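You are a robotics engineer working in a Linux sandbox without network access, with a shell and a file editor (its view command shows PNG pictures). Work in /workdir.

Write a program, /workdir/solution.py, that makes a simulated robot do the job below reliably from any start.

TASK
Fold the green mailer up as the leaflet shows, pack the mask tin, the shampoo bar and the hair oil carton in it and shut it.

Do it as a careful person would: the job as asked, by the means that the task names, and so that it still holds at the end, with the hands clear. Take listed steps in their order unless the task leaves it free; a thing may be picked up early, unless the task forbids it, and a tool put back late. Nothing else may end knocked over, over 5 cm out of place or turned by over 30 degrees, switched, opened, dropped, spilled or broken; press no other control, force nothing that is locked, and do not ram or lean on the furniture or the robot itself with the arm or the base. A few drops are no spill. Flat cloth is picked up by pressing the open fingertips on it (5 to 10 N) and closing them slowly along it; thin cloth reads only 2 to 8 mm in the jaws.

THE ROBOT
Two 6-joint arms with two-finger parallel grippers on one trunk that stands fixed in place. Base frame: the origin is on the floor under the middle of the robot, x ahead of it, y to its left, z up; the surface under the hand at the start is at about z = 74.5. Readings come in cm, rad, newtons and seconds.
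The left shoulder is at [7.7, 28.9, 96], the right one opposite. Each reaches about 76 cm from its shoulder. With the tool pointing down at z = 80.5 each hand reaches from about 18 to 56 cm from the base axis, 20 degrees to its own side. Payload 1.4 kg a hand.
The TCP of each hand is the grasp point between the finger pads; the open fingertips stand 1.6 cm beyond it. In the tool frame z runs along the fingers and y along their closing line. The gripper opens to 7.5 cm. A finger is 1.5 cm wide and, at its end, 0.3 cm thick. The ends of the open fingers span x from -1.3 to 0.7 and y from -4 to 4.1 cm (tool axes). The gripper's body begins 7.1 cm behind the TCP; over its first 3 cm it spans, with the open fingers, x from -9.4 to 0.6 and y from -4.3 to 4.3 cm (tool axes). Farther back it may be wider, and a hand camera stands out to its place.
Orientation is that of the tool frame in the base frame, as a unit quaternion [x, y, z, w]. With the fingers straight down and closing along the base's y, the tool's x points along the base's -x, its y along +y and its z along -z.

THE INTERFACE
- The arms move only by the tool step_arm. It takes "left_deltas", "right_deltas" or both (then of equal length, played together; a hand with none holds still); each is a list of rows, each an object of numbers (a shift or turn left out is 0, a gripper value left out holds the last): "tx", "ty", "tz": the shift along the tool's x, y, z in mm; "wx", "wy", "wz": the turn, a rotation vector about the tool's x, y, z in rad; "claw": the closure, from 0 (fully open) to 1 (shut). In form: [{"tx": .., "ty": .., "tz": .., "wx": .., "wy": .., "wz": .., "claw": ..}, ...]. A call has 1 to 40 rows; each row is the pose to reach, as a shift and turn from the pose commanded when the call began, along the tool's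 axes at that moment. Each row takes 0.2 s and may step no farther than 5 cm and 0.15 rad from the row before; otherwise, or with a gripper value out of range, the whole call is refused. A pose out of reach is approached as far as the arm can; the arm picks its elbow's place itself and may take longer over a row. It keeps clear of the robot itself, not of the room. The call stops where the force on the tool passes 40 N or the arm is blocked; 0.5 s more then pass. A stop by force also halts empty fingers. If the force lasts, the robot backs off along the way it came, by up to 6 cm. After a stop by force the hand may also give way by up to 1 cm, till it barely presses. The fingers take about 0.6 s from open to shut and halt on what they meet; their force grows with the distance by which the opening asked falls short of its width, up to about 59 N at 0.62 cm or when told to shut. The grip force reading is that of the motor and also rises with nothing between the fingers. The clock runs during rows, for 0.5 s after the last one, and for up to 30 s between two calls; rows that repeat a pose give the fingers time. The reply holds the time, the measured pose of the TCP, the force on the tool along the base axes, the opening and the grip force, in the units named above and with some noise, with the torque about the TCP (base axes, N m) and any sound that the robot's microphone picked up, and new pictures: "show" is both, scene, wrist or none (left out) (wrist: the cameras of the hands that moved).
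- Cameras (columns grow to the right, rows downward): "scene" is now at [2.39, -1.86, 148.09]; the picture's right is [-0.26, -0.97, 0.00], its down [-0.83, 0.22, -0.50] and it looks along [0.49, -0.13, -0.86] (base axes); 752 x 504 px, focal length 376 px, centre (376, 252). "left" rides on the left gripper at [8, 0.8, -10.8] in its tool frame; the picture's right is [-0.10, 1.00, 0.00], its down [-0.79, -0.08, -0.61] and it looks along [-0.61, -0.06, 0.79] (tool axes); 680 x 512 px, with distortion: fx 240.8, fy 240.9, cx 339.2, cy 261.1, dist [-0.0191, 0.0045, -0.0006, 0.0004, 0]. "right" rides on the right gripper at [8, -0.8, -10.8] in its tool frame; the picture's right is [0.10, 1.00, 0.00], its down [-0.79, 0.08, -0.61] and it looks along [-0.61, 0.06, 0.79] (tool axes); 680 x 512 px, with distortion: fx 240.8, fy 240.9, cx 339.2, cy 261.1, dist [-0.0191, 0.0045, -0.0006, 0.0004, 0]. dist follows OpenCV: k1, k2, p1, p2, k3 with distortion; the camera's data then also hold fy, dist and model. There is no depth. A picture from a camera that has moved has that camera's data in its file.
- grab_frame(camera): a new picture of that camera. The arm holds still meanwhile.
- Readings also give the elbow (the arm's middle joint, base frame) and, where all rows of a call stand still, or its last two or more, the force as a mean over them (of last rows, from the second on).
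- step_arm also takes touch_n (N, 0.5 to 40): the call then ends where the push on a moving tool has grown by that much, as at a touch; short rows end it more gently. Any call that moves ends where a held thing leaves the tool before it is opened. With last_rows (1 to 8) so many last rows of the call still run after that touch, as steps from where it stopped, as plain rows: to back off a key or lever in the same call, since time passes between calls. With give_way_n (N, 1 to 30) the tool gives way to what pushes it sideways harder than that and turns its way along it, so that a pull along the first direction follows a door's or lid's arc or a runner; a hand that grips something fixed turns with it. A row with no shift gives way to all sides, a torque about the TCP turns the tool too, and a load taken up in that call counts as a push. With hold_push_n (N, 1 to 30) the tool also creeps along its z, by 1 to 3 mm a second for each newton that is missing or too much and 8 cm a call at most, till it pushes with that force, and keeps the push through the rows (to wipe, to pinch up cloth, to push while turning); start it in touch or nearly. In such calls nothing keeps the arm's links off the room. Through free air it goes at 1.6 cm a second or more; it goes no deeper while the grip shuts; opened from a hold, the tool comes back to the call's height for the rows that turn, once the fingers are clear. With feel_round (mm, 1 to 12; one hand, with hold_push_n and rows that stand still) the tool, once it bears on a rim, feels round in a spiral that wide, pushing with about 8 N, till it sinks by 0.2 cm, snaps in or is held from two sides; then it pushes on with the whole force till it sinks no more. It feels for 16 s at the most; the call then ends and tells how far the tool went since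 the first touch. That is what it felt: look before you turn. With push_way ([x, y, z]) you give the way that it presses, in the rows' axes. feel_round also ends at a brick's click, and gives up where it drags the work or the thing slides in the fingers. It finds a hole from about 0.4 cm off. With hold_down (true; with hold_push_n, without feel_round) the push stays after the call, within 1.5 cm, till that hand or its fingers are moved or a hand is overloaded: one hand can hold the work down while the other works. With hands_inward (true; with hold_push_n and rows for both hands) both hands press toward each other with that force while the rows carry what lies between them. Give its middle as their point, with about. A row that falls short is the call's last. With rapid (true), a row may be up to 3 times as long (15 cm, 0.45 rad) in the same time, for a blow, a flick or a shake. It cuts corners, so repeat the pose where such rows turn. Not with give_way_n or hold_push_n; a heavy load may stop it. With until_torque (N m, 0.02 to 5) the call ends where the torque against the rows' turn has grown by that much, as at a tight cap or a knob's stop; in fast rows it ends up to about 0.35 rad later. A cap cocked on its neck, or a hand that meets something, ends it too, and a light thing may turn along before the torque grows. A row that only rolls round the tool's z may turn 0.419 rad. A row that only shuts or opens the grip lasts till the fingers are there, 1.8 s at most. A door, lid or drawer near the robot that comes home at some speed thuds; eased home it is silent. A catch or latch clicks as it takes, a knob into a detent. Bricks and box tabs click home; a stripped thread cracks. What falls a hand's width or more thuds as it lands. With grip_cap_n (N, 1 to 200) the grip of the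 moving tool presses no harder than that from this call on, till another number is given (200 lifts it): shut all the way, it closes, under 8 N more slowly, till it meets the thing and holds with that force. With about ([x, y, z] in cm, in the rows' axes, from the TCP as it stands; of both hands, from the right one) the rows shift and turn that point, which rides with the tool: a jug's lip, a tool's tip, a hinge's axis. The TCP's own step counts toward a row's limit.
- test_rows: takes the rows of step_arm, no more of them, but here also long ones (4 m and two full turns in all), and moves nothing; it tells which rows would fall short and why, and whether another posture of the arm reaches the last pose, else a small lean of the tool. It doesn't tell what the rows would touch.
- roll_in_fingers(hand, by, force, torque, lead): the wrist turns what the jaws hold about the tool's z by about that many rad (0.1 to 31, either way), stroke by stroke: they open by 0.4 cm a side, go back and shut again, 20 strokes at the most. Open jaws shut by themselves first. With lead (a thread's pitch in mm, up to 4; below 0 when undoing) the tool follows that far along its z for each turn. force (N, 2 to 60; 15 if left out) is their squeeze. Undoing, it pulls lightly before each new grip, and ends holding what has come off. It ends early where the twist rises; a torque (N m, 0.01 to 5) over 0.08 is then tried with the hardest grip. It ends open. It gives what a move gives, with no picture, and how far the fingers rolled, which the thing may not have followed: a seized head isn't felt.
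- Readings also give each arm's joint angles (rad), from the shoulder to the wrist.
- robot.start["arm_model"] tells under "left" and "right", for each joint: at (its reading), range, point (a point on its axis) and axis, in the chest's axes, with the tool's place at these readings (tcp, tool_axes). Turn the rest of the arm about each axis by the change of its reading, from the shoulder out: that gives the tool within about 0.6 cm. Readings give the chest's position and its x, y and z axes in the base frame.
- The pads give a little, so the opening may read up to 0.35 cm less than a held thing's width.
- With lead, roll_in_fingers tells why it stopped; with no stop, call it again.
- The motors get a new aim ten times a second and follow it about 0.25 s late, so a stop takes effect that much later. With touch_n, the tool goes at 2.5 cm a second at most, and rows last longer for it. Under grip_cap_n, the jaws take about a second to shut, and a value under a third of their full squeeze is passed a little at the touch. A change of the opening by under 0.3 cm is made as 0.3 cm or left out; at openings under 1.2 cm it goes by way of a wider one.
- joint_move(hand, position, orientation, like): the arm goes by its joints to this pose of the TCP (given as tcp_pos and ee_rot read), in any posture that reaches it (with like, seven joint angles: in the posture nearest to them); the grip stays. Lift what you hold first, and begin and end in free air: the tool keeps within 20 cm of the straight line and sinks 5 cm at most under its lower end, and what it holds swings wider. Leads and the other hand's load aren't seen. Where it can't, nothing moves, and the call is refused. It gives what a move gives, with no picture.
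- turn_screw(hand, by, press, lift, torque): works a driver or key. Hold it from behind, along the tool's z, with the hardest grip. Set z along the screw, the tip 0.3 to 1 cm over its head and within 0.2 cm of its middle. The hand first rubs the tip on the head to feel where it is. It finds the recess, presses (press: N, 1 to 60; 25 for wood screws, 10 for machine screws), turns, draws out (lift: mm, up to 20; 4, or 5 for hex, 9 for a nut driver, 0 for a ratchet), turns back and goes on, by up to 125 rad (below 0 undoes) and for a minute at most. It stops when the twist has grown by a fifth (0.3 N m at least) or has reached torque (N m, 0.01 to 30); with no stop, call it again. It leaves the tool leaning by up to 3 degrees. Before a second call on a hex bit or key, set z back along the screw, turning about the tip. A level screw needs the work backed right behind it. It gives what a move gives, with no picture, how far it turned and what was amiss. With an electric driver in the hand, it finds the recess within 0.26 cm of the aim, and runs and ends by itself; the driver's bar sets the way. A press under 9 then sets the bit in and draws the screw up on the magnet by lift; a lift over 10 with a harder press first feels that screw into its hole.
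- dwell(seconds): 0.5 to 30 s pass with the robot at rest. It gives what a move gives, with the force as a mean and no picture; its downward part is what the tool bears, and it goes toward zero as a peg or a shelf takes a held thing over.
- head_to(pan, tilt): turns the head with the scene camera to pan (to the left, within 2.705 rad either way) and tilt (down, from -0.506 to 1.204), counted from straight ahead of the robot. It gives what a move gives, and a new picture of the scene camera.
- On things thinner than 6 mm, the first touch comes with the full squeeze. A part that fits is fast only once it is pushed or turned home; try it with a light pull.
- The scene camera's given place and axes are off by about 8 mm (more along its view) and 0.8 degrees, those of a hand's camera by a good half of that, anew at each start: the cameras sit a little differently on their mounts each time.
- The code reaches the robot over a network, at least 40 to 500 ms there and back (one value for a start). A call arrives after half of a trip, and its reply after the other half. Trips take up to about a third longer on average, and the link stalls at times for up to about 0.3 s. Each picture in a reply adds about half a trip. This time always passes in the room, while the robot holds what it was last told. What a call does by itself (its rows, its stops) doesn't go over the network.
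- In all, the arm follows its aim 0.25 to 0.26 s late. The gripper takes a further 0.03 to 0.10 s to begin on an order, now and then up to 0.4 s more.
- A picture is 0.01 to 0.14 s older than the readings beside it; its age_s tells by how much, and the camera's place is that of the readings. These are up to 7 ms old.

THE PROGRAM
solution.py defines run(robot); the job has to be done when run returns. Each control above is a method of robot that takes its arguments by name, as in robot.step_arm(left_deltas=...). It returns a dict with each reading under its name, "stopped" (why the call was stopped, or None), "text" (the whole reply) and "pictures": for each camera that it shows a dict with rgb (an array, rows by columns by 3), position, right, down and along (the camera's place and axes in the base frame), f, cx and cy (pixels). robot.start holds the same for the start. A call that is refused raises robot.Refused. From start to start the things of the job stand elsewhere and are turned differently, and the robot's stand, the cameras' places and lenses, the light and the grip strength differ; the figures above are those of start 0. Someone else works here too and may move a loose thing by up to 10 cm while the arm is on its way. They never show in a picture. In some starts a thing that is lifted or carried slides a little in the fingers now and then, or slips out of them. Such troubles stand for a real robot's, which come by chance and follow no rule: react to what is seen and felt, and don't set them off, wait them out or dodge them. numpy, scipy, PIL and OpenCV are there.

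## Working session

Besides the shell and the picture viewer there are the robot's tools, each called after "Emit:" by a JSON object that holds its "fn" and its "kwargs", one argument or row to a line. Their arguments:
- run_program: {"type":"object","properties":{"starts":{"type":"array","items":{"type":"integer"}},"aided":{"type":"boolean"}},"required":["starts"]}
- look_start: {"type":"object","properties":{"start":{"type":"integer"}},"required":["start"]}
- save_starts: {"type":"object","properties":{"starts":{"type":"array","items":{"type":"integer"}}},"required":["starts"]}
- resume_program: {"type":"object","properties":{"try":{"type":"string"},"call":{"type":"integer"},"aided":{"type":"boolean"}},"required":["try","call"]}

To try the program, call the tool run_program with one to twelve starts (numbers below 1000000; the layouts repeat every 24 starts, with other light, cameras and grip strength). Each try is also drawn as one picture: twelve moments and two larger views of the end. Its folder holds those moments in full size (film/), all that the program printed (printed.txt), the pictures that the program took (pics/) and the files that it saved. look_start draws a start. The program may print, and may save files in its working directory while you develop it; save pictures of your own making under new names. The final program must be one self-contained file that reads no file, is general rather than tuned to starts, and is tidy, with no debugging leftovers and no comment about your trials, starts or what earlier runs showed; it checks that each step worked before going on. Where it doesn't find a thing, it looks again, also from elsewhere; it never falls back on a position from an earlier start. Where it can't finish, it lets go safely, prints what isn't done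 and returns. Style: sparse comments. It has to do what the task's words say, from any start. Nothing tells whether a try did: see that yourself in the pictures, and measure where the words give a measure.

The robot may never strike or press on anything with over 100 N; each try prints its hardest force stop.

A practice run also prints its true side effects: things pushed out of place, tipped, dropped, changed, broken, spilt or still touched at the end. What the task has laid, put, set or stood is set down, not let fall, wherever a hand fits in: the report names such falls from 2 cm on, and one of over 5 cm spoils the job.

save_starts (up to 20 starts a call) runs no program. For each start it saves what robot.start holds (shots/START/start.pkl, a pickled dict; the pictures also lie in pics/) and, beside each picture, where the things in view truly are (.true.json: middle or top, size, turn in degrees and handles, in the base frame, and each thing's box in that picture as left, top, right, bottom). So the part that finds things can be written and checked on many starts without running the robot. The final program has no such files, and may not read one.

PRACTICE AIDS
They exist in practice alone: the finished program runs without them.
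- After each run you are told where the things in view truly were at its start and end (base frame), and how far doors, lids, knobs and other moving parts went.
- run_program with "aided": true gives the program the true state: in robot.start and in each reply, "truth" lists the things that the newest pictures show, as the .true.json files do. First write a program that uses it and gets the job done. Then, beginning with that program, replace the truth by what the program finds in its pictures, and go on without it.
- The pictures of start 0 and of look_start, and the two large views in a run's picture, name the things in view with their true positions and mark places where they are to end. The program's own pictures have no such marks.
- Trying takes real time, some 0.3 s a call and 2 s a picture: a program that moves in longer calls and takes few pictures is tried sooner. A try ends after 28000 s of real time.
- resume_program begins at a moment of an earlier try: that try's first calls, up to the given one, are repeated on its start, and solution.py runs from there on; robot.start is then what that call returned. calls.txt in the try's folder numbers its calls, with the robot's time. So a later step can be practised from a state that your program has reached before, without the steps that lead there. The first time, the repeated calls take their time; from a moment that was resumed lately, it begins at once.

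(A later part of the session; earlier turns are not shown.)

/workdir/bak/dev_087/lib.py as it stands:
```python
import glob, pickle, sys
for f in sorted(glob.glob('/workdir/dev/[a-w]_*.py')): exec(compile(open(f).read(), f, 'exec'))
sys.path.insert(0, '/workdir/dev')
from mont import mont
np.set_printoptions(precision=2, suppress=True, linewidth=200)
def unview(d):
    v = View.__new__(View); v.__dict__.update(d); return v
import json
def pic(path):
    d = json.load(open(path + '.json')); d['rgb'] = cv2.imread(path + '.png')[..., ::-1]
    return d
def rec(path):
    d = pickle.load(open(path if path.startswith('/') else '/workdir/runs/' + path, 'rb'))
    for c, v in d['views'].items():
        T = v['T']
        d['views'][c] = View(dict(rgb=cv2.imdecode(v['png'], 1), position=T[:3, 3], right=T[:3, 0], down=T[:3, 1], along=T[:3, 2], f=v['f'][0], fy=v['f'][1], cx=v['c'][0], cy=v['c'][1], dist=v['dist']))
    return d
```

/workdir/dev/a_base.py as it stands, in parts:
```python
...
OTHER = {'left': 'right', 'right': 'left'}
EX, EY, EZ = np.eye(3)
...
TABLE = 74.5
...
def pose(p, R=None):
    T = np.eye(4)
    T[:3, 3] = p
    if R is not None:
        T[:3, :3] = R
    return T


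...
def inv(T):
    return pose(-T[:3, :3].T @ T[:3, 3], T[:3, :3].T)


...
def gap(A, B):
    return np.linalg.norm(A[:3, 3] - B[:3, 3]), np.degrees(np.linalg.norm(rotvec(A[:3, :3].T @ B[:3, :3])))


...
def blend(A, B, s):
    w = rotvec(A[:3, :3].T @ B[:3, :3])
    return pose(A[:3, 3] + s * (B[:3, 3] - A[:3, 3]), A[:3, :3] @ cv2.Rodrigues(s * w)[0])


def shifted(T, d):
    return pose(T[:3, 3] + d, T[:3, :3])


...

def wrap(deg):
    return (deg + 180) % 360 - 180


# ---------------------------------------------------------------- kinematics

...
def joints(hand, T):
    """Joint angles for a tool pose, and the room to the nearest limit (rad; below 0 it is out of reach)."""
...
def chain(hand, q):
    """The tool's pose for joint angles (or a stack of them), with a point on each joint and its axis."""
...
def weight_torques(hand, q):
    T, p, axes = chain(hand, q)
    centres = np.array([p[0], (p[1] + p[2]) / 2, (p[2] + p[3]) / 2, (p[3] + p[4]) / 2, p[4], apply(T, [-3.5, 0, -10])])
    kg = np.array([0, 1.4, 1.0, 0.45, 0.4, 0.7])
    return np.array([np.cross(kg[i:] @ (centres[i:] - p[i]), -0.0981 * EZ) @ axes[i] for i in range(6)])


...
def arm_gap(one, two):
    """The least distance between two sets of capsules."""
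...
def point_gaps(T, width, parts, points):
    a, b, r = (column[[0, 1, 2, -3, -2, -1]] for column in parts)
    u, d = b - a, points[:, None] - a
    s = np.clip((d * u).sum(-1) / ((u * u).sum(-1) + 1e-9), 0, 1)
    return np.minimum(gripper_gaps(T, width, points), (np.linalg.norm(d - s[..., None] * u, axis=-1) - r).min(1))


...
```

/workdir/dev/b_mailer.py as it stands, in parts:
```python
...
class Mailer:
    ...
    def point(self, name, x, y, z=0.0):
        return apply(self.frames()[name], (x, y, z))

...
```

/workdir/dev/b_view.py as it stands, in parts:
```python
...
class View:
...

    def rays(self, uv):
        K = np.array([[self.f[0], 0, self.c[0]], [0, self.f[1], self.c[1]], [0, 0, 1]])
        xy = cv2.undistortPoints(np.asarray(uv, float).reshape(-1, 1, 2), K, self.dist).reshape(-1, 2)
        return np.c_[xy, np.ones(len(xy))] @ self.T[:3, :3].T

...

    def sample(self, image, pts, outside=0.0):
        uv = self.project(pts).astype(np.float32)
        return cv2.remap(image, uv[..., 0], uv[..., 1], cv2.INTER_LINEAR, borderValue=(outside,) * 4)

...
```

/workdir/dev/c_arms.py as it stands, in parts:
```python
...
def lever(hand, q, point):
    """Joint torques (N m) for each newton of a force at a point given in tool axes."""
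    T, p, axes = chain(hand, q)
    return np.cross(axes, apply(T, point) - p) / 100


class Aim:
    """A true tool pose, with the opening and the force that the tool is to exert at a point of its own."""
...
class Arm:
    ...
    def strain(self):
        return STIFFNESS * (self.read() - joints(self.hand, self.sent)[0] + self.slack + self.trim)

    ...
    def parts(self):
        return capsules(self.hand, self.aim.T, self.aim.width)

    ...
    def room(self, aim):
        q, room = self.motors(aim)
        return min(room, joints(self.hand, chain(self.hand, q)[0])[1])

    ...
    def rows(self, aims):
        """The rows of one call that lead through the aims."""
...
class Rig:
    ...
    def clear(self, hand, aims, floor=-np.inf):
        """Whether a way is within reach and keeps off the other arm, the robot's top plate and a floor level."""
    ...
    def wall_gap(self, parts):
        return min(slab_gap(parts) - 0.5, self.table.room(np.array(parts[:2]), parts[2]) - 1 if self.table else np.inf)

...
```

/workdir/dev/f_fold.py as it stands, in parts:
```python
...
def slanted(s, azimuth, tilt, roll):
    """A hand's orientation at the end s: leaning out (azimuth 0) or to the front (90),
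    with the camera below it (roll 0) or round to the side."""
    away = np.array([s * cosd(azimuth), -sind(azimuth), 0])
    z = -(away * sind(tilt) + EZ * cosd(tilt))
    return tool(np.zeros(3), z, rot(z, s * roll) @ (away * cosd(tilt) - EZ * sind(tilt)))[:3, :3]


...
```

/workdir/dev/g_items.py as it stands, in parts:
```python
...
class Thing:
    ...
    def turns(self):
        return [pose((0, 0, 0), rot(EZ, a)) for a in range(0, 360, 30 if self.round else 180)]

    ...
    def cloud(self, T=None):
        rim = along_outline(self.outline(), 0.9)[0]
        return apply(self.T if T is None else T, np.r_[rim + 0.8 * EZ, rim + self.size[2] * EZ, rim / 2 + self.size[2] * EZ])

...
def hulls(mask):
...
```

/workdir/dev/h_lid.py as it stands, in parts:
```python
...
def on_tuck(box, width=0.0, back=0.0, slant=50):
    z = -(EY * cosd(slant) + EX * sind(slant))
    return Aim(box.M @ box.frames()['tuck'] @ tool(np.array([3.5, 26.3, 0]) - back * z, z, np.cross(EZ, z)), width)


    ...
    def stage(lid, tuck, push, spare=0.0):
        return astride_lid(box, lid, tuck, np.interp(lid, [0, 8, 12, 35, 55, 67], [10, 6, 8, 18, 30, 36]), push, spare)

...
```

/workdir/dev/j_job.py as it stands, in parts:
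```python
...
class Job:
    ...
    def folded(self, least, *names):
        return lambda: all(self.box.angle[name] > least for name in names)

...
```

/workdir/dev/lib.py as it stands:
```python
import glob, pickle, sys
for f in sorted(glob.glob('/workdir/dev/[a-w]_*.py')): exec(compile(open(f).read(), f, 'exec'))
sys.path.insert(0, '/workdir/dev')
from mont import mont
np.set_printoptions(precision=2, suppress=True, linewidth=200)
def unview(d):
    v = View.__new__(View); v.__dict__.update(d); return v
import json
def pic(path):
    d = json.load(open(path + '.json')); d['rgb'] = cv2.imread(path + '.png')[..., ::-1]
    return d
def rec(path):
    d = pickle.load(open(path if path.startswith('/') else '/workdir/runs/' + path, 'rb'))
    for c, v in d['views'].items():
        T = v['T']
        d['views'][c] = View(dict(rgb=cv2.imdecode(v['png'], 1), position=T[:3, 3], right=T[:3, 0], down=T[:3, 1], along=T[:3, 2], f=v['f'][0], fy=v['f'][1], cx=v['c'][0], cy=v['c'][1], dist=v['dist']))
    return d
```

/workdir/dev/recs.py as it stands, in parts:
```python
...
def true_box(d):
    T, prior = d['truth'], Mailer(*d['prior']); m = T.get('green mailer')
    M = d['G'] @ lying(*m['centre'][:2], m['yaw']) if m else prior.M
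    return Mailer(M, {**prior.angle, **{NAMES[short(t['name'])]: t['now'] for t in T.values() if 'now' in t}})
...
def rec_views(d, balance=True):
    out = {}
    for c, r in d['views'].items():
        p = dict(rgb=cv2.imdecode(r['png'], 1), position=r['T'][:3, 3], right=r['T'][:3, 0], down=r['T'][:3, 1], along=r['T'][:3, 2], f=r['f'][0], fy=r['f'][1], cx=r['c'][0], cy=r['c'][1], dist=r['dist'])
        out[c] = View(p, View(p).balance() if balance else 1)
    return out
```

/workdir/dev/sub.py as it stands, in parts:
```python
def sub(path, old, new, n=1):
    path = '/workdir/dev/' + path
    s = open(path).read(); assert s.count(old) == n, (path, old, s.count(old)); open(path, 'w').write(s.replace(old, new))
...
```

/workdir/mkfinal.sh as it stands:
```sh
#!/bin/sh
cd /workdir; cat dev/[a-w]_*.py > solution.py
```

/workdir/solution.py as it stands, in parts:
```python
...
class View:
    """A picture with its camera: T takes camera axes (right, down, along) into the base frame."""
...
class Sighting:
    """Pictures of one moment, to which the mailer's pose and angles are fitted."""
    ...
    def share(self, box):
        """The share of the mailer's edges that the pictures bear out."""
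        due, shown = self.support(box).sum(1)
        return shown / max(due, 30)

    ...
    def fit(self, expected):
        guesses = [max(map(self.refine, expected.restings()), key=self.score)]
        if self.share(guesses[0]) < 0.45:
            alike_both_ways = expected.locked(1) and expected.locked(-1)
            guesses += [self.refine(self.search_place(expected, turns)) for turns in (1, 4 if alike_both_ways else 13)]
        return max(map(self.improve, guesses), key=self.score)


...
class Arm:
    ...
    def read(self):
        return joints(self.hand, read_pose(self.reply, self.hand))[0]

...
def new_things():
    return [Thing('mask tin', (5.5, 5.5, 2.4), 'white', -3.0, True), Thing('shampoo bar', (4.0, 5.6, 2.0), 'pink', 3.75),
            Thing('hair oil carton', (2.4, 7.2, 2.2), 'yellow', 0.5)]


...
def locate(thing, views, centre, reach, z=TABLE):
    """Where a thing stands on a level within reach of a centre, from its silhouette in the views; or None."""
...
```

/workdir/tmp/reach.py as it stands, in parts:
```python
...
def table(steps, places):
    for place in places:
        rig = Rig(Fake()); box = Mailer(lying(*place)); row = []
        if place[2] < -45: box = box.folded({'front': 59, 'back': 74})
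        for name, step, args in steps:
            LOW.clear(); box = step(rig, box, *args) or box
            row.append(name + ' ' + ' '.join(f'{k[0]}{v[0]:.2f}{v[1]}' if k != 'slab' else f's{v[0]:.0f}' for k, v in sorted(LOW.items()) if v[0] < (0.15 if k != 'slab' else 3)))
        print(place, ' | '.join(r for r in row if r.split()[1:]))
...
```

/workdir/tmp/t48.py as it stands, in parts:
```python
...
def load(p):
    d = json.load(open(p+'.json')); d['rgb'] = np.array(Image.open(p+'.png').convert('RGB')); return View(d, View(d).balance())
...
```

```bash
cd /workdir && cp solution.py tmp/before_wrap.py && python3 - <<'E'
import ast,re,collections
src=open('solution.py').read(); t=ast.parse(src)
words=collections.Counter(re.findall(r'[A-Za-z_]\w*',src))
for n in ast.walk(t):
    if isinstance(n,(ast.FunctionDef,ast.ClassDef)) and words[n.name]<2: print('unused',n.name)
    if isinstance(n,ast.Name) and isinstance(n.ctx,ast.Store) and words[n.id]<2: print('unused name',n.id)
    if isinstance(n,ast.Attribute) and isinstance(n.ctx,ast.Store) and words[n.attr]<2: print('unused attr',n.attr)
    if isinstance(n,ast.FunctionDef):
        loads={m.id for m in ast.walk(n) if isinstance(m,ast.Name) and isinstance(m.ctx,ast.Load)}
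        for a in n.args.args:
            if a.arg not in loads and a.arg!='self': print('unused arg',n.name,a.arg)
        for m in ast.walk(n):
            if isinstance(m,ast.Name) and isinstance(m.ctx,ast.Store) and m.id not in loads and m.id!='_': print('unused local',n.name,m.id)
E
for f in dev/[a-w]_*.py; do awk -v f=$(basename $f) 'length($0)>130{print f":"NR":"$0}' $f; done
```

```text
unused wrap
unused on_level
a_base.py:124:    spots = np.array([[6, 0, 96], [8, 0, 96], [8, 0, 122.4], [32.5, 0, 128.4], [39.9, 0, 128.4], [39.9, 0, 128.4]]) + [0, 30 * s, 0]
b_mailer.py:24:        'tuck': ('lid', (0, 22.9), EY, both_halves([(8.28, 22.9), (8.28, 26.47), (8.11, 27.33), (7.62, 28.06), (6.89, 28.55), (6.03, 28.72)]))}
b_mailer.py:32:                ('wing', 'lid', [(8.7, 12.1), (10, 12.55), (11, 13.11), (12, 13.99), (13, 15.18), (14.14, 16.91), (14.14, 20.46), (8.7, 22.39)])):
b_mailer.py:34:    return {name: (parent, np.r_[spot, 0], out, np.c_[outline, np.zeros(len(outline))]) for name, (parent, spot, out, outline) in table.items()}
b_view.py:180:        foot = np.c_[xs[pale.argmax(0)], ys][pale.any(0)][::3] if pale.any() else np.c_[np.full(len(ys), self.front + 48), ys][::3]
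b_watch.py:35:    i, j = (np.clip((origin[..., k] + t * d[..., k] + low) * 10 + 0.5, 0, LABELS.shape[k] - 1).astype(int) for k, low in enumerate((24, 13)))
b_watch.py:78:        return self.offsets[k] + np.clip(0.5 * (a - c) / (a - 2 * b + c - 1e-9), -0.5, 0.5), np.clip(2 * peaks[i, k - 1] - 1, 0, 1)
b_watch.py:150:            box = Mailer(lying(*(start.M[:2, 3] + x[:2]), heading(start.M) + x[2]), {name: start.angle[name] + d for name, d in zip(PANELS, x[3:])})
b_watch.py:176:            options = [self.search_angle(box, name, shown[k] < 0.65 * due[k] - 2) for k, name in enumerate(PANELS) if k and box.play(name) > 0.5]
c_arms.py:27:        return Aim(blend(self.T, other.T, s), width, self.push + s * (other.push - self.push), other.point if other.push.any() else self.point)
c_arms.py:86:        return np.linalg.lstsq(lever(self.hand, self.read(), self.aim.point) * weigh[:, None], -self.strain() * weigh, rcond=None)[0]
c_arms.py:179:        return np.vstack([box.cloud(), self.table.leaflet] + [thing.cloud() for thing in self.things if thing is not but and thing.T is not None])
c_arms.py:310:            off = [h for h in hands if np.linalg.norm(apply(self.arm[h].at(), [0, 0, TIP]) - apply(self.arm[h].aim.T, [0, 0, TIP])) > within]
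d_calib.py:13:            rows.append((q, weight_torques(hand, q), view.slack, inv(view.read) @ view.given, C, np.linalg.inv(np.linalg.cholesky(spread))))
d_calib.py:45:        patch = cv2.resize(light[v - 30:v + 40, u - 35:u + 35].astype(np.float32), None, fx=6, fy=6, interpolation=cv2.INTER_CUBIC)
d_calib.py:70:        if seen.mean() > 0.4 and arm.room(Aim(T)) > 0.1 and gap(T, arm.aim.T)[1] > 25 and rig.clear(hand, [Aim(T)], floor=TABLE + 4.5):
e_arrange.py:39:    return np.array([min(-cv2.pointPolygonTest(outline, p[:2], True) for outline in outlines) for p in np.asarray(points).tolist()])
e_arrange.py:63:                         + [(b, down + 0.38 * force * unit(b - a + 1e-6)) for a, b in zip(track, track[1:])] + [(track[-1], down)]))
e_arrange.py:79:            margin = min(arm_gap(*parts) - 4, *(rig.wall_gap(p) - 2 for p in parts), *(tip[0] - rig.table.front - 3 for tip in tips.values()),
e_arrange.py:84:        best = max(best, (len(margins), min(margins + [3]) + np.linalg.norm(np.subtract(*pair)) / 5, spots), key=lambda option: option[:2])
f_fold.py:156:            if room < 0.12 or rig.wall_gap(parts) < 2.5 or point_gaps(aim.T, 2.4, parts, stage.cloud(['lid', 'tuck', ('wing', 1), ('wing', -1)])).min() < 2:
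f_fold.py:220:        R = slanted(s, np.interp(a, [0, 120], [0, 45]), 55, 90) if kind == 'back ear' else slanted(s, np.interp(a, [0, 60], [20, 0]), 47, 0)
f_fold.py:223:    rig.go(hand, *[finger(a, 1.5 + a / 100 if kind == 'back ear' else 1.1 + a / 250) for a in np.linspace(box.angle[name], top, 11)], step=1)
f_fold.py:283:        width = np.clip(9.97 - s * stage.point(('inner', s), 21.7 * s, -0.5, -0.4)[0] + np.interp(turned, [180, 220], [1.5, 0.25]), 0, 7.3)
f_fold.py:302:    rig.go(hand, *[side_finger(box, s, 90, b, np.interp(b, [20, 55, 75], [3, 3.5, 1])) for b in (20, 28, 36, 45, 52, 60, 66, 72, 78)], step=0.7)
g_items.py:52:    own = {'pink': (red > 0.05) & (red - blue > 0.3) & (blue < -0.1) & (light > -1.7), 'yellow': (blue > 0.3) & (red > -0.14) & (light > -1.7)}
g_items.py:55:    votes[hulls(own[colour]) | (cv2.morphologyEx((own[colour] | white).astype(np.uint8), cv2.MORPH_CLOSE, np.ones((7, 7))) > 0)] = 0.5
g_items.py:99:        core, ring = patch[cv2.erode(inside, np.ones((6, 6))) > 0], patch[cv2.dilate(inside, np.ones((27, 27))) > cv2.dilate(inside, np.ones((11, 11)))]
g_items.py:106:    margin, other = min(10 * rig.arm[hand].room(Aim(shifted(T, height * EZ))) - 0.6 for height in (0, rise)), rig.arm[OTHER[hand]].parts()
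g_items.py:111:            margin = min(margin, rig.wall_gap(parts) - 1.5, arm_gap(parts, other) - 4, point_gaps(E, width, parts, points).min() + 0.3)
g_items.py:150:    thing.T = min((seen @ turn for turn in thing.turns()), key=lambda T: gap(T, before)[1]) if not thing.round else pose(seen[:3, 3], before[:3, :3])
g_items.py:206:    for out, depth in [(way, thing.size[0])] if thing.round else [(s * thing.T[:3, k], thing.size[k]) for s in (1, -1) for k in (0, 1)]:
h_lid.py:23:    rig.go(hand, *[wing_finger(box, s, a, np.interp(a, [0, 20, 100, 140], [1, 3, 3, 0])) for a in np.linspace(start, top, 16)], step=1)
h_lid.py:37:        return on_tuck(box.folded({'tuck': a, 'lid': box.angle['lid'] - np.interp(a, [30, 100], [6, 24]) * min(a / 30, 1)}), width, back)
h_lid.py:81:    rig.follow('right', stage(lid + creep, max(tuck, 80), 2.5, 0.8), stage(lid + 2 * creep, 100, 4.5, 0.2), stage(max(lid + 2 * creep, 12), 122, 5),
j_job.py:57:                if arm.room(aim) > 0.02 and rig.wall_gap(parts) > 0 and arm_gap(parts, other) > min(2, arm_gap(arm.parts(), other)):
j_job.py:115:        until('lift the front wall', lambda: folded(28, 'front')() or folded(25, 'back')(), lift_front_wall, tries=10, place=across)
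j_job.py:116:        until('fold the back wall up', lambda: folded(62, 'back')() or folded(50, 'front', 'back')(), fold_back_wall, place=across)
j_job.py:130:            lost = [other for other in self.things if (in_mailer(self.box, other) and not seen_inside(other, view)) or (failed and other is thing)]
j_job.py:134:            self.until(f'pack the {thing.name}', lambda: in_place(thing), pack, thing, tries=6, place=work_places(self.rig.table)[1], check=check)
```

```bash
cd /workdir && cat dev/sub.py | head -12; python3 - <<'E'
import re
def brk(f, n, *pairs):
    """break line n of file f before each marker, continuing at the given indent"""
    L = FILES.setdefault(f, open('dev/'+f).read().split('\n'))
    line = L[n-1]
    for marker, indent in pairs:
        assert line.count(marker) >= 1, (f, n, marker)
        i = line.rindex(marker)
        line = line[:i].rstrip(' ') + '\n' + ' '*indent + line[i:]
    L[n-1] = line
def put(f, n, text):
    L = FILES.setdefault(f, open('dev/'+f).read().split('\n'))
    L[n-1] = text
FILES = {}
put('a_base.py',124,"    spots = np.array([[6, 0, 96], [8, 0, 96], [8, 0, 122.4], [32.5, 0, 128.4], [39.9, 0, 128.4], [39.9, 0, 128.4]])\n    spots += [0, 30 * s, 0]")
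brk('b_mailer.py',24,('(7.62, 28.06)',52))
brk('b_mailer.py',32,('(14.14, 16.91)',33))
brk('b_mailer.py',34,('for name, (parent',12))
put('b_view.py',180,"        foot = (np.c_[xs[pale.argmax(0)], ys][pale.any(0)] if pale.any() else np.c_[np.full(len(ys), self.front + 48), ys])[::3]")
brk('b_watch.py',35,('for k, low',12))
put('b_watch.py',78,"        offset = self.offsets[k] + np.clip(0.5 * (a - c) / (a - 2 * b + c - 1e-9), -0.5, 0.5)\n        return offset, np.clip(2 * peaks[i, k - 1] - 1, 0, 1)")
brk('b_watch.py',150,('{name: start',25))
brk('b_watch.py',176,('for k, name',23))
put('c_arms.py',27,"        point = other.point if other.push.any() else self.point\n        return Aim(blend(self.T, other.T, s), width, self.push + s * (other.push - self.push), point)")
put('c_arms.py',86,"        levers = lever(self.hand, self.read(), self.aim.point)\n        return np.linalg.lstsq(levers * weigh[:, None], -self.strain() * weigh, rcond=None)[0]")
put('c_arms.py',179,"        clouds = [thing.cloud() for thing in self.things if thing is not but and thing.T is not None]\n        return np.vstack([box.cloud(), self.table.leaflet] + clouds)")
brk('c_arms.py',310,('if np.linalg',19))
put('d_calib.py',13,"            weigh = np.linalg.inv(np.linalg.cholesky(spread))\n            rows.append((q, weight_torques(hand, q), view.slack, inv(view.read) @ view.given, C, weigh))")
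put('d_calib.py',45,"        patch = light[v - 30:v + 40, u - 35:u + 35].astype(np.float32)\n        patch = cv2.resize(patch, None, fx=6, fy=6, interpolation=cv2.INTER_CUBIC)")
put('d_calib.py',70,"        if (seen.mean() > 0.4 and arm.room(Aim(T)) > 0.1 and gap(T, arm.aim.T)[1] > 25\n                and rig.clear(hand, [Aim(T)], floor=TABLE + 4.5)):")
brk('e_arrange.py',39,('for p in np',21))
brk('e_arrange.py',63,('+ [(track[-1]',25))
brk('e_arrange.py',79,('*(tip[0]',25))
put('e_arrange.py',84,"        merit = min(margins + [3]) + np.linalg.norm(np.subtract(*pair)) / 5\n        best = max(best, (len(margins), merit, spots), key=lambda option: option[:2])")
put('f_fold.py',156,"            lid = stage.cloud(['lid', 'tuck', ('wing', 1), ('wing', -1)])\n            if room < 0.12 or rig.wall_gap(parts) < 2.5 or point_gaps(aim.T, 2.4, parts, lid).min() < 2:")
put('f_fold.py',220,"        if kind == 'back ear':\n            R = slanted(s, np.interp(a, [0, 120], [0, 45]), 55, 90)\n        else:\n            R = slanted(s, np.interp(a, [0, 60], [20, 0]), 47, 0)")
brk('f_fold.py',223,('for a in np',19))
put('f_fold.py',283,"        spread = 9.97 - s * stage.point(('inner', s), 21.7 * s, -0.5, -0.4)[0]\n        width = np.clip(spread + np.interp(turned, [180, 220], [1.5, 0.25]), 0, 7.3)")
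brk('f_fold.py',302,('for b in (20',19))
brk('g_items.py',52,("'yellow': (blue",11))
put('g_items.py',55,"    label = cv2.morphologyEx((own[colour] | white).astype(np.uint8), cv2.MORPH_CLOSE, np.ones((7, 7))) > 0\n    votes[hulls(own[colour]) | label] = 0.5")
put('g_items.py',99,"        core = patch[cv2.erode(inside, np.ones((6, 6))) > 0]\n        ring = patch[cv2.dilate(inside, np.ones((27, 27))) > cv2.dilate(inside, np.ones((11, 11)))]")
put('g_items.py',106,"    other = rig.arm[OTHER[hand]].parts()\n    margin = min(10 * rig.arm[hand].room(Aim(shifted(T, height * EZ))) - 0.6 for height in (0, rise))")
brk('g_items.py',111,('point_gaps(E',25))
put('g_items.py',150,"    if thing.round:\n        thing.T = pose(seen[:3, 3], before[:3, :3])\n    else:\n        thing.T = min((seen @ turn for turn in thing.turns()), key=lambda T: gap(T, before)[1])")
put('g_items.py',206,"    sides = [(s * thing.T[:3, k], thing.size[k]) for s in (1, -1) for k in (0, 1)]\n    for out, depth in [(way, thing.size[0])] if thing.round else sides:")
brk('h_lid.py',23,('for a in np',19))
put('h_lid.py',37,"        lid = box.angle['lid'] - np.interp(a, [30, 100], [6, 24]) * min(a / 30, 1)\n        return on_tuck(box.folded({'tuck': a, 'lid': lid}), width, back)")
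brk('h_lid.py',81,('stage(max(lid + 2',15))
put('j_job.py',57,"                keeps_off = rig.wall_gap(parts) > 0 and arm_gap(parts, other) > min(2, arm_gap(arm.parts(), other))\n                if arm.room(aim) > 0.02 and keeps_off:")
brk('j_job.py',115,('lift_front_wall, tries',14))
brk('j_job.py',116,('fold_back_wall, place',14))
brk('j_job.py',130,('if (in_mailer',20))
brk('j_job.py',134,('tries=6',23))
for f,L in FILES.items(): open('dev/'+f,'w').write('\n'.join(L))
exec(open('dev/sub.py').read())
sub('a_base.py', "def wrap(deg):\n    return (deg + 180) % 360 - 180\n\n\n", "")
s=open('dev/b_view.py').read(); i=s.index("    def rays("); j=s.index("    def sample("); print(len(re.findall(r'\.rays\(', ''.join(open('dev/'+f).read() for f in FILES))))
open('dev/b_view.py','w').write(s[:i]+s[j:])
E
./mkfinal.sh; python3 -c "
import ast,difflib
a,b=(ast.unparse(ast.parse(open(f).read())).split('\n') for f in ('tmp/before_wrap.py','solution.py'))
print(sum(l[0] in '+-' for l in difflib.unified_diff(a,b,n=0)))"; awk 'length($0)>130' solution.py; grep -n "rays\|wrap(" solution.py; grep -n "^ *#\|  # " solution.py | grep -v -- "-----"; head -12 solution.py; cat dry
```

```text
def sub(path, old, new, n=1):
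    path = '/workdir/dev/' + path
    s = open(path).read(); assert s.count(old) == n, (path, old, s.count(old)); open(path, 'w').write(s.replace(old, new))
def between(path, a, b, new):
    path = '/workdir/dev/' + path
    s = open(path).read(); i = s.index(a); j = s.index(b, i) if b else len(s); open(path, 'w').write(s[:i] + new + s[j:])
1
74
373:    return np.stack(np.broadcast_arrays(xs[:, None], ys[None], z), -1).astype(float)
12:# Lengths are in cm and angles in degrees, except for joint angles (rad).
215:# Its frame: origin in the middle of the base panel's board, x to its right end, y to the lid, z up.
1411:# An end is told by s: 1 is the right one, -1 the left one.
import re
from contextlib import suppress
from functools import cached_property
from itertools import product

import numpy as np
import cv2
from scipy.ndimage import gaussian_filter1d, map_coordinates
from scipy.spatial import cKDTree
from scipy.spatial.transform import Rotation as Rot

# Lengths are in cm and angles in degrees, except for joint angles (rad).
#!/usr/bin/env python3
# dry-runs the job's steps on the layouts given, against a stand-in robot that just follows its rows
import os, sys, pickle, json, glob, time
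os.chdir('/workdir/tmp')
for f in sorted(glob.glob('/workdir/dev/[a-w]_*.py')): exec(compile(open(f).read(), f, 'exec'))
class Fake:
    Refused = KeyError
    def __init__(s):
        s.start = s.r = dict(pickle.load(open('/workdir/shots/6/start.pkl', 'rb'))); s.w = {h: 7.5 for h in HANDS}; s.calls = 0
    def step_arm(s, **k):
        s.calls += 1
        for h in HANDS:
            if h + '_deltas' in k:
                last = np.zeros(6)
                for row in k[h + '_deltas']:
                    v = np.array([row[c] for c in ('tx', 'ty', 'tz', 'wx', 'wy', 'wz')])
                    assert np.linalg.norm(v[:3] - last[:3]) <= 50 and (Rot.from_rotvec(v[3:]) * Rot.from_rotvec(last[3:]).inv()).magnitude() <= 0.15, 'row too long'
                    last = v
                s.put(h, read_pose(s.r, h) @ small(np.r_[v[:3] / 10, np.degrees(v[3:])]))
                s.r[h + '_width'] = max(7.5 * (1 - row['claw']), HOLD[0])
        s.r['t'] += 0.5 + 0.2 * len(next(v for v in k.values() if isinstance(v, list)))
        s.r['stopped'] = None
        return s.r
    def put(s, h, T): s.r[h + '_tcp_pos'], s.r[h + '_ee_rot'] = T[:3, 3], Rot.from_matrix(T[:3, :3]).as_quat()
    def dwell(s, **k): return s.r
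    def grab_frame(s, **k): return s.r
HOLD = [0.23]
def observe(rig, box, *a, **k): return box
def confirm(*a, **k): pass
def confirm_thing(rig, hand, thing): HOLD[0] = thing.size[0]; return np.eye(4)
_look = Job.look
def look(job): HOLD[0] = 0.23; _look(job)
Job.look = look
def seen_inside(*a): return True
Rig.look = lambda *a: None
class sighting:
    def __init__(s, *a): pass
    def fit(s, box): return box
truth = held = report = confirm
Rig.settle = Job.find_things = confirm
_lock = lock_side
def lock_side(rig, box, s):
    try: _lock(rig, box, s)
    except Trouble as t:
        if 'click' not in str(t): raise
    return box.folded({(name, s): 90 for name in ('outer', 'top', 'inner', 'front ear', 'back ear')})
def log(*a):
    if a[0] in ("TROUBLE", "   slide") or VERBOSE: print('    ', *a)
VERBOSE = 'v' in sys.argv
steps = [Job.clear_table, lambda job: job.bring(work_places(job.rig.table)[0])] if 's' in sys.argv else [Job.clear_table, Job.fold_tray, Job.pack, Job.shut]
TABLES = pickle.load(open('/workdir/tmp/tables.pkl', 'rb'))
for n in [int(a) for a in sys.argv[1:] if a.isdigit()] or [1]:
    d = {}
    for f in glob.glob(f'/workdir/shots/{n}/pics/*.true.json'):
        j = json.load(open(f)); d.update({t['name']: t for t in (j if isinstance(j, list) else j['things'])})
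    R = Fake()
    for h in HANDS: R.put(h, aside(h).T)
    job = Job(R); t0 = time.time()
    job.box = Mailer(lying(*d['green mailer']['centre'][:2], d['green mailer']['yaw']))
    for th in job.things: th.T = lying(*d[th.name]['centre'][:2], d[th.name]['yaw'], -0.15)
    tb = job.rig.table = Table.__new__(Table)
    tb.front, tb.back, tb.right = TABLES[n]; tb.left = 69
    tb.leaflet = np.array([(tb.back, y, TABLE + z) for y in np.arange(-25, 25, 1.5) for z in np.arange(0, 30, 2.5)])
    try:
        for step in steps: step(job)
        print(n, 'dry ok', round(R.r['t']), 's', R.calls, 'calls', round(time.time() - t0), 'cpu')
    except Trouble as t: print(n, 'FAILED', t)
```

```bash
cd /workdir && python3 - <<'E'
s=open('dev/a_base.py').read()
open('dev/a_base.py','w').write('''"""Folds the green mailer, packs the mask tin, the shampoo bar and the hair oil carton, and shuts the lid.

The arms and cameras are first calibrated on the flat blank. From then on a jointed model of the mailer is
fitted to the pictures after every step, and a step is repeated until the model shows that it has worked.
"""
'''+s)
E
./mkfinal.sh && python3 -c "
import solution as s, pickle, numpy as np
exec(open('dev/recs.py').read().replace(\"exec(open('/workdir/dev/lib.py').read())\", 'from solution import *'))
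d=pickle.load(open('runs/083_start54/rec_048.pkl','rb')); vs=rec_views(d); seen=Sighting(list(vs.values()), d['arms']); b=seen.fit(true_box(d)); print(b.angle['lid'], seen.share(b))
print(np.round(joints('left', chain('left', np.array([.3,.4,1.5,.2,1.4,.1]))[0])[0],3))
v=View(pickle.load(open('shots/6/start.pkl','rb'))['pictures']['scene']); print(locate(new_things()[1],[v],(45,0),(25,45)))
"; rm -rf __pycache__; cp solution.py bak/final_a.py
```

```text
37.40694106767534 0.8779292792533517
[0.3 0.4 1.5 0.2 1.4 0.1]
[[ 0.30901699 -0.95105652  0.         35.        ]
 [ 0.95105652  0.30901699  0.         26.8       ]
 [ 0.          0.          1.         74.5       ]
 [ 0.          0.          0.          1.        ]]
```

Emit:
{"fn": "run_program", "kwargs": {
  "starts": [72,73,74,75,76,77,78,79,80,81,82,83]
}}

```text
start 72: the program ran to its end; ended at 1079 s after 433 calls; force stops 1, the hardest at 40 N; side effects: none; picture: runs/088_start72/film.png
truly, at the start (base frame, cm): green mailer middle [48.2, -8.5, 74.6], turned -40.0 degrees; mask tin middle [39.2, -44.5, 75.7], turned -125.0 degrees; green mailer inside top [48.5, -8.2, 74.8], turned -40.0 degrees; shampoo bar middle [41.8, 23.9, 75.5], turned -8.0 degrees; hair oil carton middle [67.3, 26.2, 75.6], turned 138.0 degrees; green mailer left front ear middle [33.5, -7.4, 74.6], turned to -0.0 degrees (shut 90.0, open 0.0); green mailer front wall middle [42.5, -15.2, 74.6], turned to 0.0 degrees (shut 90.0, open 0.0); green mailer left outer wall middle [38.3, -0.1, 74.6], turned to -0.0 degrees (shut 90.0, open 0.0); green mailer left wall top middle [35.6, 2.1, 74.6], turned to 0.0 degrees (shut 90.0, open 0.0); green mailer left inner wall middle [33.0, 4.4, 74.6],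 turned to 0.0 degrees (shut 90.0, open 0.0); green mailer right front ear middle [51.7, -22.9, 74.6], turned to -0.0 degrees (shut 90.0, open 0.0); green mailer left back ear middle [44.7, 5.8, 74.6], turned to 0.0 degrees (shut 90.0, open 0.0); green mailer back wall middle [53.9, -1.8, 74.6], turned to -0.0 degrees (shut 90.0, open 0.0); green mailer right outer wall middle [58.1, -17.0, 74.6], turned to -0.0 degrees (shut 90.0, open 0.0); green mailer right wall top middle [60.8, -19.2, 74.6], turned to 0.0 degrees (shut 90.0, open 0.0); green mailer right back ear middle [63.0, -9.7, 74.6], turned to 0.0 degrees (shut 90.0, open 0.0)
truly, at the end (base frame, cm): green mailer middle [42.8, 1.3, 74.6], turned -91.0 degrees; mask tin middle [39.2, -44.5, 75.7], turned -125.0 degrees; green mailer inside top [43.2, 1.3, 74.8], turned -91.0 degrees; shampoo bar middle [48.0, 43.6, 75.5], turned 106.0 degrees; hair oil carton middle [67.3, 26.2, 75.6], turned 138.0 degrees; green mailer left wall top middle [43.1, 15.0, 79.9], turned to 52.5 degrees (shut 90.0, open 0.0); green mailer left inner wall middle [43.0, 12.0, 81.0], turned to 62.1 degrees (shut 90.0, open 0.0); green mailer right lid wing middle [50.8, -9.9, 86.2], turned to 0.2 degrees (shut 90.0, open 0.0); green mailer left front ear middle [38.0, 10.7, 78.5], turned to 93.7 degrees (shut 90.0, open 0.0); green mailer left lid wing middle [51.3, 12.1, 86.2], turned to -0.2 degrees (shut 90.0, open 0.0); green mailer right front ear middle [37.6, -8.0, 78.5], turned to 92.3 degrees (shut 90.0, open 0.0); green mailer right inner wall middle [42.3, -18.6, 74.7], turned to 0.6 degrees (shut 90.0, open 0.0); green mailer left outer wall middle [43.0, 13.1, 77.1], turned to 50.5 degrees (shut 90.0, open 0.0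); green mailer right wall top middle [42.4, -15.2, 74.7], turned to 0.7 degrees (shut 90.0, open 0.0); green mailer right outer wall middle [42.5, -11.7, 74.7], turned to 0.0 degrees (shut 90.0, open 0.0); green mailer left back ear middle [46.9, 10.9, 78.1], turned to 84.0 degrees (shut 90.0, open 0.0)
truly, parts that move: green mailer left front ear turns from 90 (shut) to 0 (open) degrees: -0 at the start, -0 to 159 on the way, 93.7 at the end; green mailer front wall turns from 90 (shut) to 0 (open) degrees: 0 at the start, 0 to 103.6 on the way, 59.7 at the end; green mailer left outer wall turns from 90 (shut) to 0 (open) degrees: -0 at the start, -0 to 90.4 on the way, 50.5 at the end; green mailer left wall top turns from 90 (shut) to 0 (open) degrees: 0 at the start, 0 to 98 on the way, 52.5 at the end; green mailer left inner wall turns from 90 (shut) to 0 (open) degrees: 0 at the start, 0 to 109.7 on the way, 62.1 at the end; green mailer right front ear turns from 90 (shut) to 0 (open) degrees: -0 at the start, -0 to 161.9 on the way, 92.3 at the end; green mailer left back ear turns from 90 (shut) to 0 (open) degrees: 0 at the start, -1.3 to 143.7 on the way, 84 at the end; green mailer back wall turns from 90 (shut) to 0 (open) degrees: -0 at the start, -0 to 135 on the way, 77 at the end
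Trying to roll a side wall in: stopped in row 2 (left hand): the force on the tool passed its limit at 40 N (the readings are from after the stop); the commanded pose is now the measured one.
Trying to roll a side wall in: the mailer has been moved.
Trying to roll a side wall in: the mailer has been moved.
Trying to roll a side wall in: the mailer has been moved.
Stopped: it was not possible to roll a side wall in. Not done: fold the mailer up, pack the things, shut the mailer.

start 73: the program ran to its end; ended at 1508 s after 609 calls; force stops 0; side effects: none; picture: runs/088_start73/film.png
truly, at the start (base frame, cm): green mailer middle [46.8, 2.9, 74.6], turned 42.0 degrees; mask tin middle [46.9, -21.1, 75.7], turned 101.0 degrees; green mailer inside top [46.5, 3.2, 74.8], turned 42.0 degrees; shampoo bar middle [33.3, 39.8, 75.5], turned -21.0 degrees; hair oil carton middle [54.7, 26.0, 75.6], turned -73.0 degrees; green mailer tuck flap middle [29.4, 21.9, 74.6], turned to -0.0 degrees (shut 90.0, open 0.0); green mailer right lid wing middle [43.1, 23.3, 74.6], turned to 0.0 degrees (shut 90.0, open 0.0); green mailer lid middle [35.0, 15.8, 74.6], turned to -0.0 degrees (shut 90.0, open 0.0); green mailer left inner wall middle [32.1, -10.5, 74.6], turned to 0.0 degrees (shut 90.0, open 0.0); green mailer left wall top middle [34.6, -8.2, 74.6], turned to 0.0 degrees (shut 90.0, open 0.0); green mailer left back ear middle [32.1, 1.2, 74.6], turned to 0.0 degrees (shut 90.0, open 0.0); green mailer left outer wall middle [37.2, -5.9, 74.6], turned to -0.0 degrees (shut 90.0, open 0.0); green mailer right back ear middle [49.8, 17.4, 74.6], turned to 0.0 degrees (shut 90.0, open 0.0); green mailer back wall middle [40.8, 9.4,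 74.6], turned to -0.0 degrees (shut 90.0, open 0.0); green mailer left lid wing middle [26.8, 8.4, 74.6], turned to 0.0 degrees (shut 90.0, open 0.0); green mailer left front ear middle [43.8, -11.6, 74.6], turned to -0.0 degrees (shut 90.0, open 0.0)
truly, at the end (base frame, cm): green mailer left wall top middle [43.0, 12.2, 81.0], turned to 90.2 degrees (shut 90.0, open 0.0); green mailer left outer wall middle [43.0, 12.5, 77.8], turned to 89.6 degrees (shut 90.0, open 0.0); green mailer left lid wing middle [43.1, 11.3, 78.4], turned to 90.8 degrees (shut 90.0, open 0.0); green mailer left inner wall middle [43.0, 11.8, 77.9], turned to 89.2 degrees (shut 90.0, open 0.0); green mailer right wall top middle [43.0, -6.9, 81.0], turned to 90.0 degrees (shut 90.0, open 0.0); green mailer right outer wall middle [43.0, -7.2, 77.8], turned to 89.6 degrees (shut 90.0, open 0.0); green mailer right lid wing middle [43.1, -6.0, 78.4], turned to 90.5 degrees (shut 90.0, open 0.0); green mailer right inner wall middle [43.0, -6.5, 77.9], turned to 89.4 degrees (shut 90.0, open 0.0); green mailer lid middle [43.0, 2.6, 80.7], turned to 91.2 degrees (shut 90.0, open 0.0); green mailer front wall middle [37.3, 2.6, 77.8], turned to 89.2 degrees (shut 90.0, open 0.0); green mailer back wall middle [48.6, 2.6, 77.8], turned to 91.2 degrees (shut 90.0, open 0.0)
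truly, parts that move: green mailer tuck flap turns from 90 (shut) to 0 (open) degrees: -0 at the start, -0.9 to 133.6 on the way, 88.4 at the end; green mailer right lid wing turns from 90 (shut) to 0 (open) degrees: 0 at the start, 0 to 159.5 on the way, 90.5 at the end; green mailer lid turns from 90 (shut) to 0 (open) degrees: -0 at the start, -9.7 to 91.2 on the way, 91.2 at the end; green mailer left inner wall turns from 90 (shut) to 0 (open) degrees: 0 at the start, 0 to 101.7 on the way, 89.2 at the end; green mailer left wall top turns from 90 (shut) to 0 (open) degrees: 0 at the start, 0 to 98.1 on the way, 90.2 at the end; green mailer left back ear turns from 90 (shut) to 0 (open) degrees: 0 at the start, -2.5 to 146.1 on the way, 89.5 at the end; green mailer left outer wall turns from 90 (shut) to 0 (open) degrees: -0 at the start, -0 to 90.4 on the way, 89.6 at the end; green mailer right back ear turns from 90 (shut) to 0 (open) degrees: 0 at the start, -2.5 to 149.9 on the way, 89.5 at the end
Trying to lift the front wall: the front wall has not risen.
The mailer is folded, packed and shut.

start 74: the program ran to its end; ended at 1597 s after 616 calls; force stops 1, the hardest at 40 N; side effects: none; picture: runs/088_start74/film.png
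truly, at the start (base frame, cm): green mailer middle [40.9, 1.0, 74.6], turned -97.0 degrees; mask tin middle [43.0, -30.6, 75.7], turned 51.0 degrees; green mailer inside top [41.3, 0.9, 74.8], turned -97.0 degrees; shampoo bar middle [54.7, 24.4, 75.5], turned -137.0 degrees; hair oil carton middle [68.3, 25.6, 75.6], turned 74.0 degrees; green mailer left front ear middle [33.7, 13.9, 74.6], turned to -0.0 degrees (shut 90.0, open 0.0); green mailer left wall top middle [42.8, 17.4, 74.6], turned to 0.0 degrees (shut 90.0, open 0.0); green mailer left inner wall middle [43.2, 20.8, 74.6], turned to 0.0 degrees (shut 90.0, open 0.0); green mailer left outer wall middle [42.4, 13.9, 74.6], turned to -0.0 degrees (shut 90.0, open 0.0); green mailer right front ear middle [30.9, -9.9, 74.6], turned to -0.0 degrees (shut 90.0, open 0.0); green mailer front wall middle [32.2, 2.0, 74.6], turned to 0.0 degrees (shut 90.0, open 0.0); green mailer left back ear middle [50.9, 11.9, 74.6], turned to 0.0 degrees (shut 90.0, open 0.0); green mailer right outer wall middle [39.4, -11.9, 74.6], turned to -0.0 degrees (shut 90.0, open 0.0); green mailer right wall top middle [39.0, -15.4, 74.6], turned to 0.0 degrees (shut 90.0, open 0.0); green mailer right inner wall middle [38.6, -18.8, 74.6], turned to 0.0 degrees (shut 90.0, open 0.0); green mailer back wall middle [49.6, 0.0, 74.6], turned to -0.0 degrees (shut 90.0, open 0.0)
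truly, at the end (base frame, cm): green mailer left wall top middle [38.6, 10.7, 81.0], turned to 83.6 degrees (shut 90.0, open 0.0); green mailer right wall top middle [39.9, -8.3, 80.9], turned to 90.6 degrees (shut 90.0, open 0.0); green mailer left outer wall middle [38.6, 11.0, 77.8], turned to 89.6 degrees (shut 90.0, open 0.0); green mailer right outer wall middle [39.9, -8.6, 77.8], turned to 89.6 degrees (shut 90.0, open 0.0); green mailer left inner wall middle [38.6, 10.3, 77.9], turned to 95.7 degrees (shut 90.0, open 0.0); green mailer right lid wing middle [39.9, -7.2, 78.4], turned to 95.4 degrees (shut 90.0, open 0.0); green mailer right inner wall middle [39.9, -7.9, 77.8], turned to 88.8 degrees (shut 90.0, open 0.0); green mailer lid middle [39.3, 1.2, 80.7], turned to 91.2 degrees (shut 90.0, open 0.0); green mailer front wall middle [33.6, 0.8, 77.8], turned to 89.2 degrees (shut 90.0, open 0.0); green mailer back wall middle [44.8, 1.6, 77.8], turned to 91.2 degrees (shut 90.0, open 0.0)
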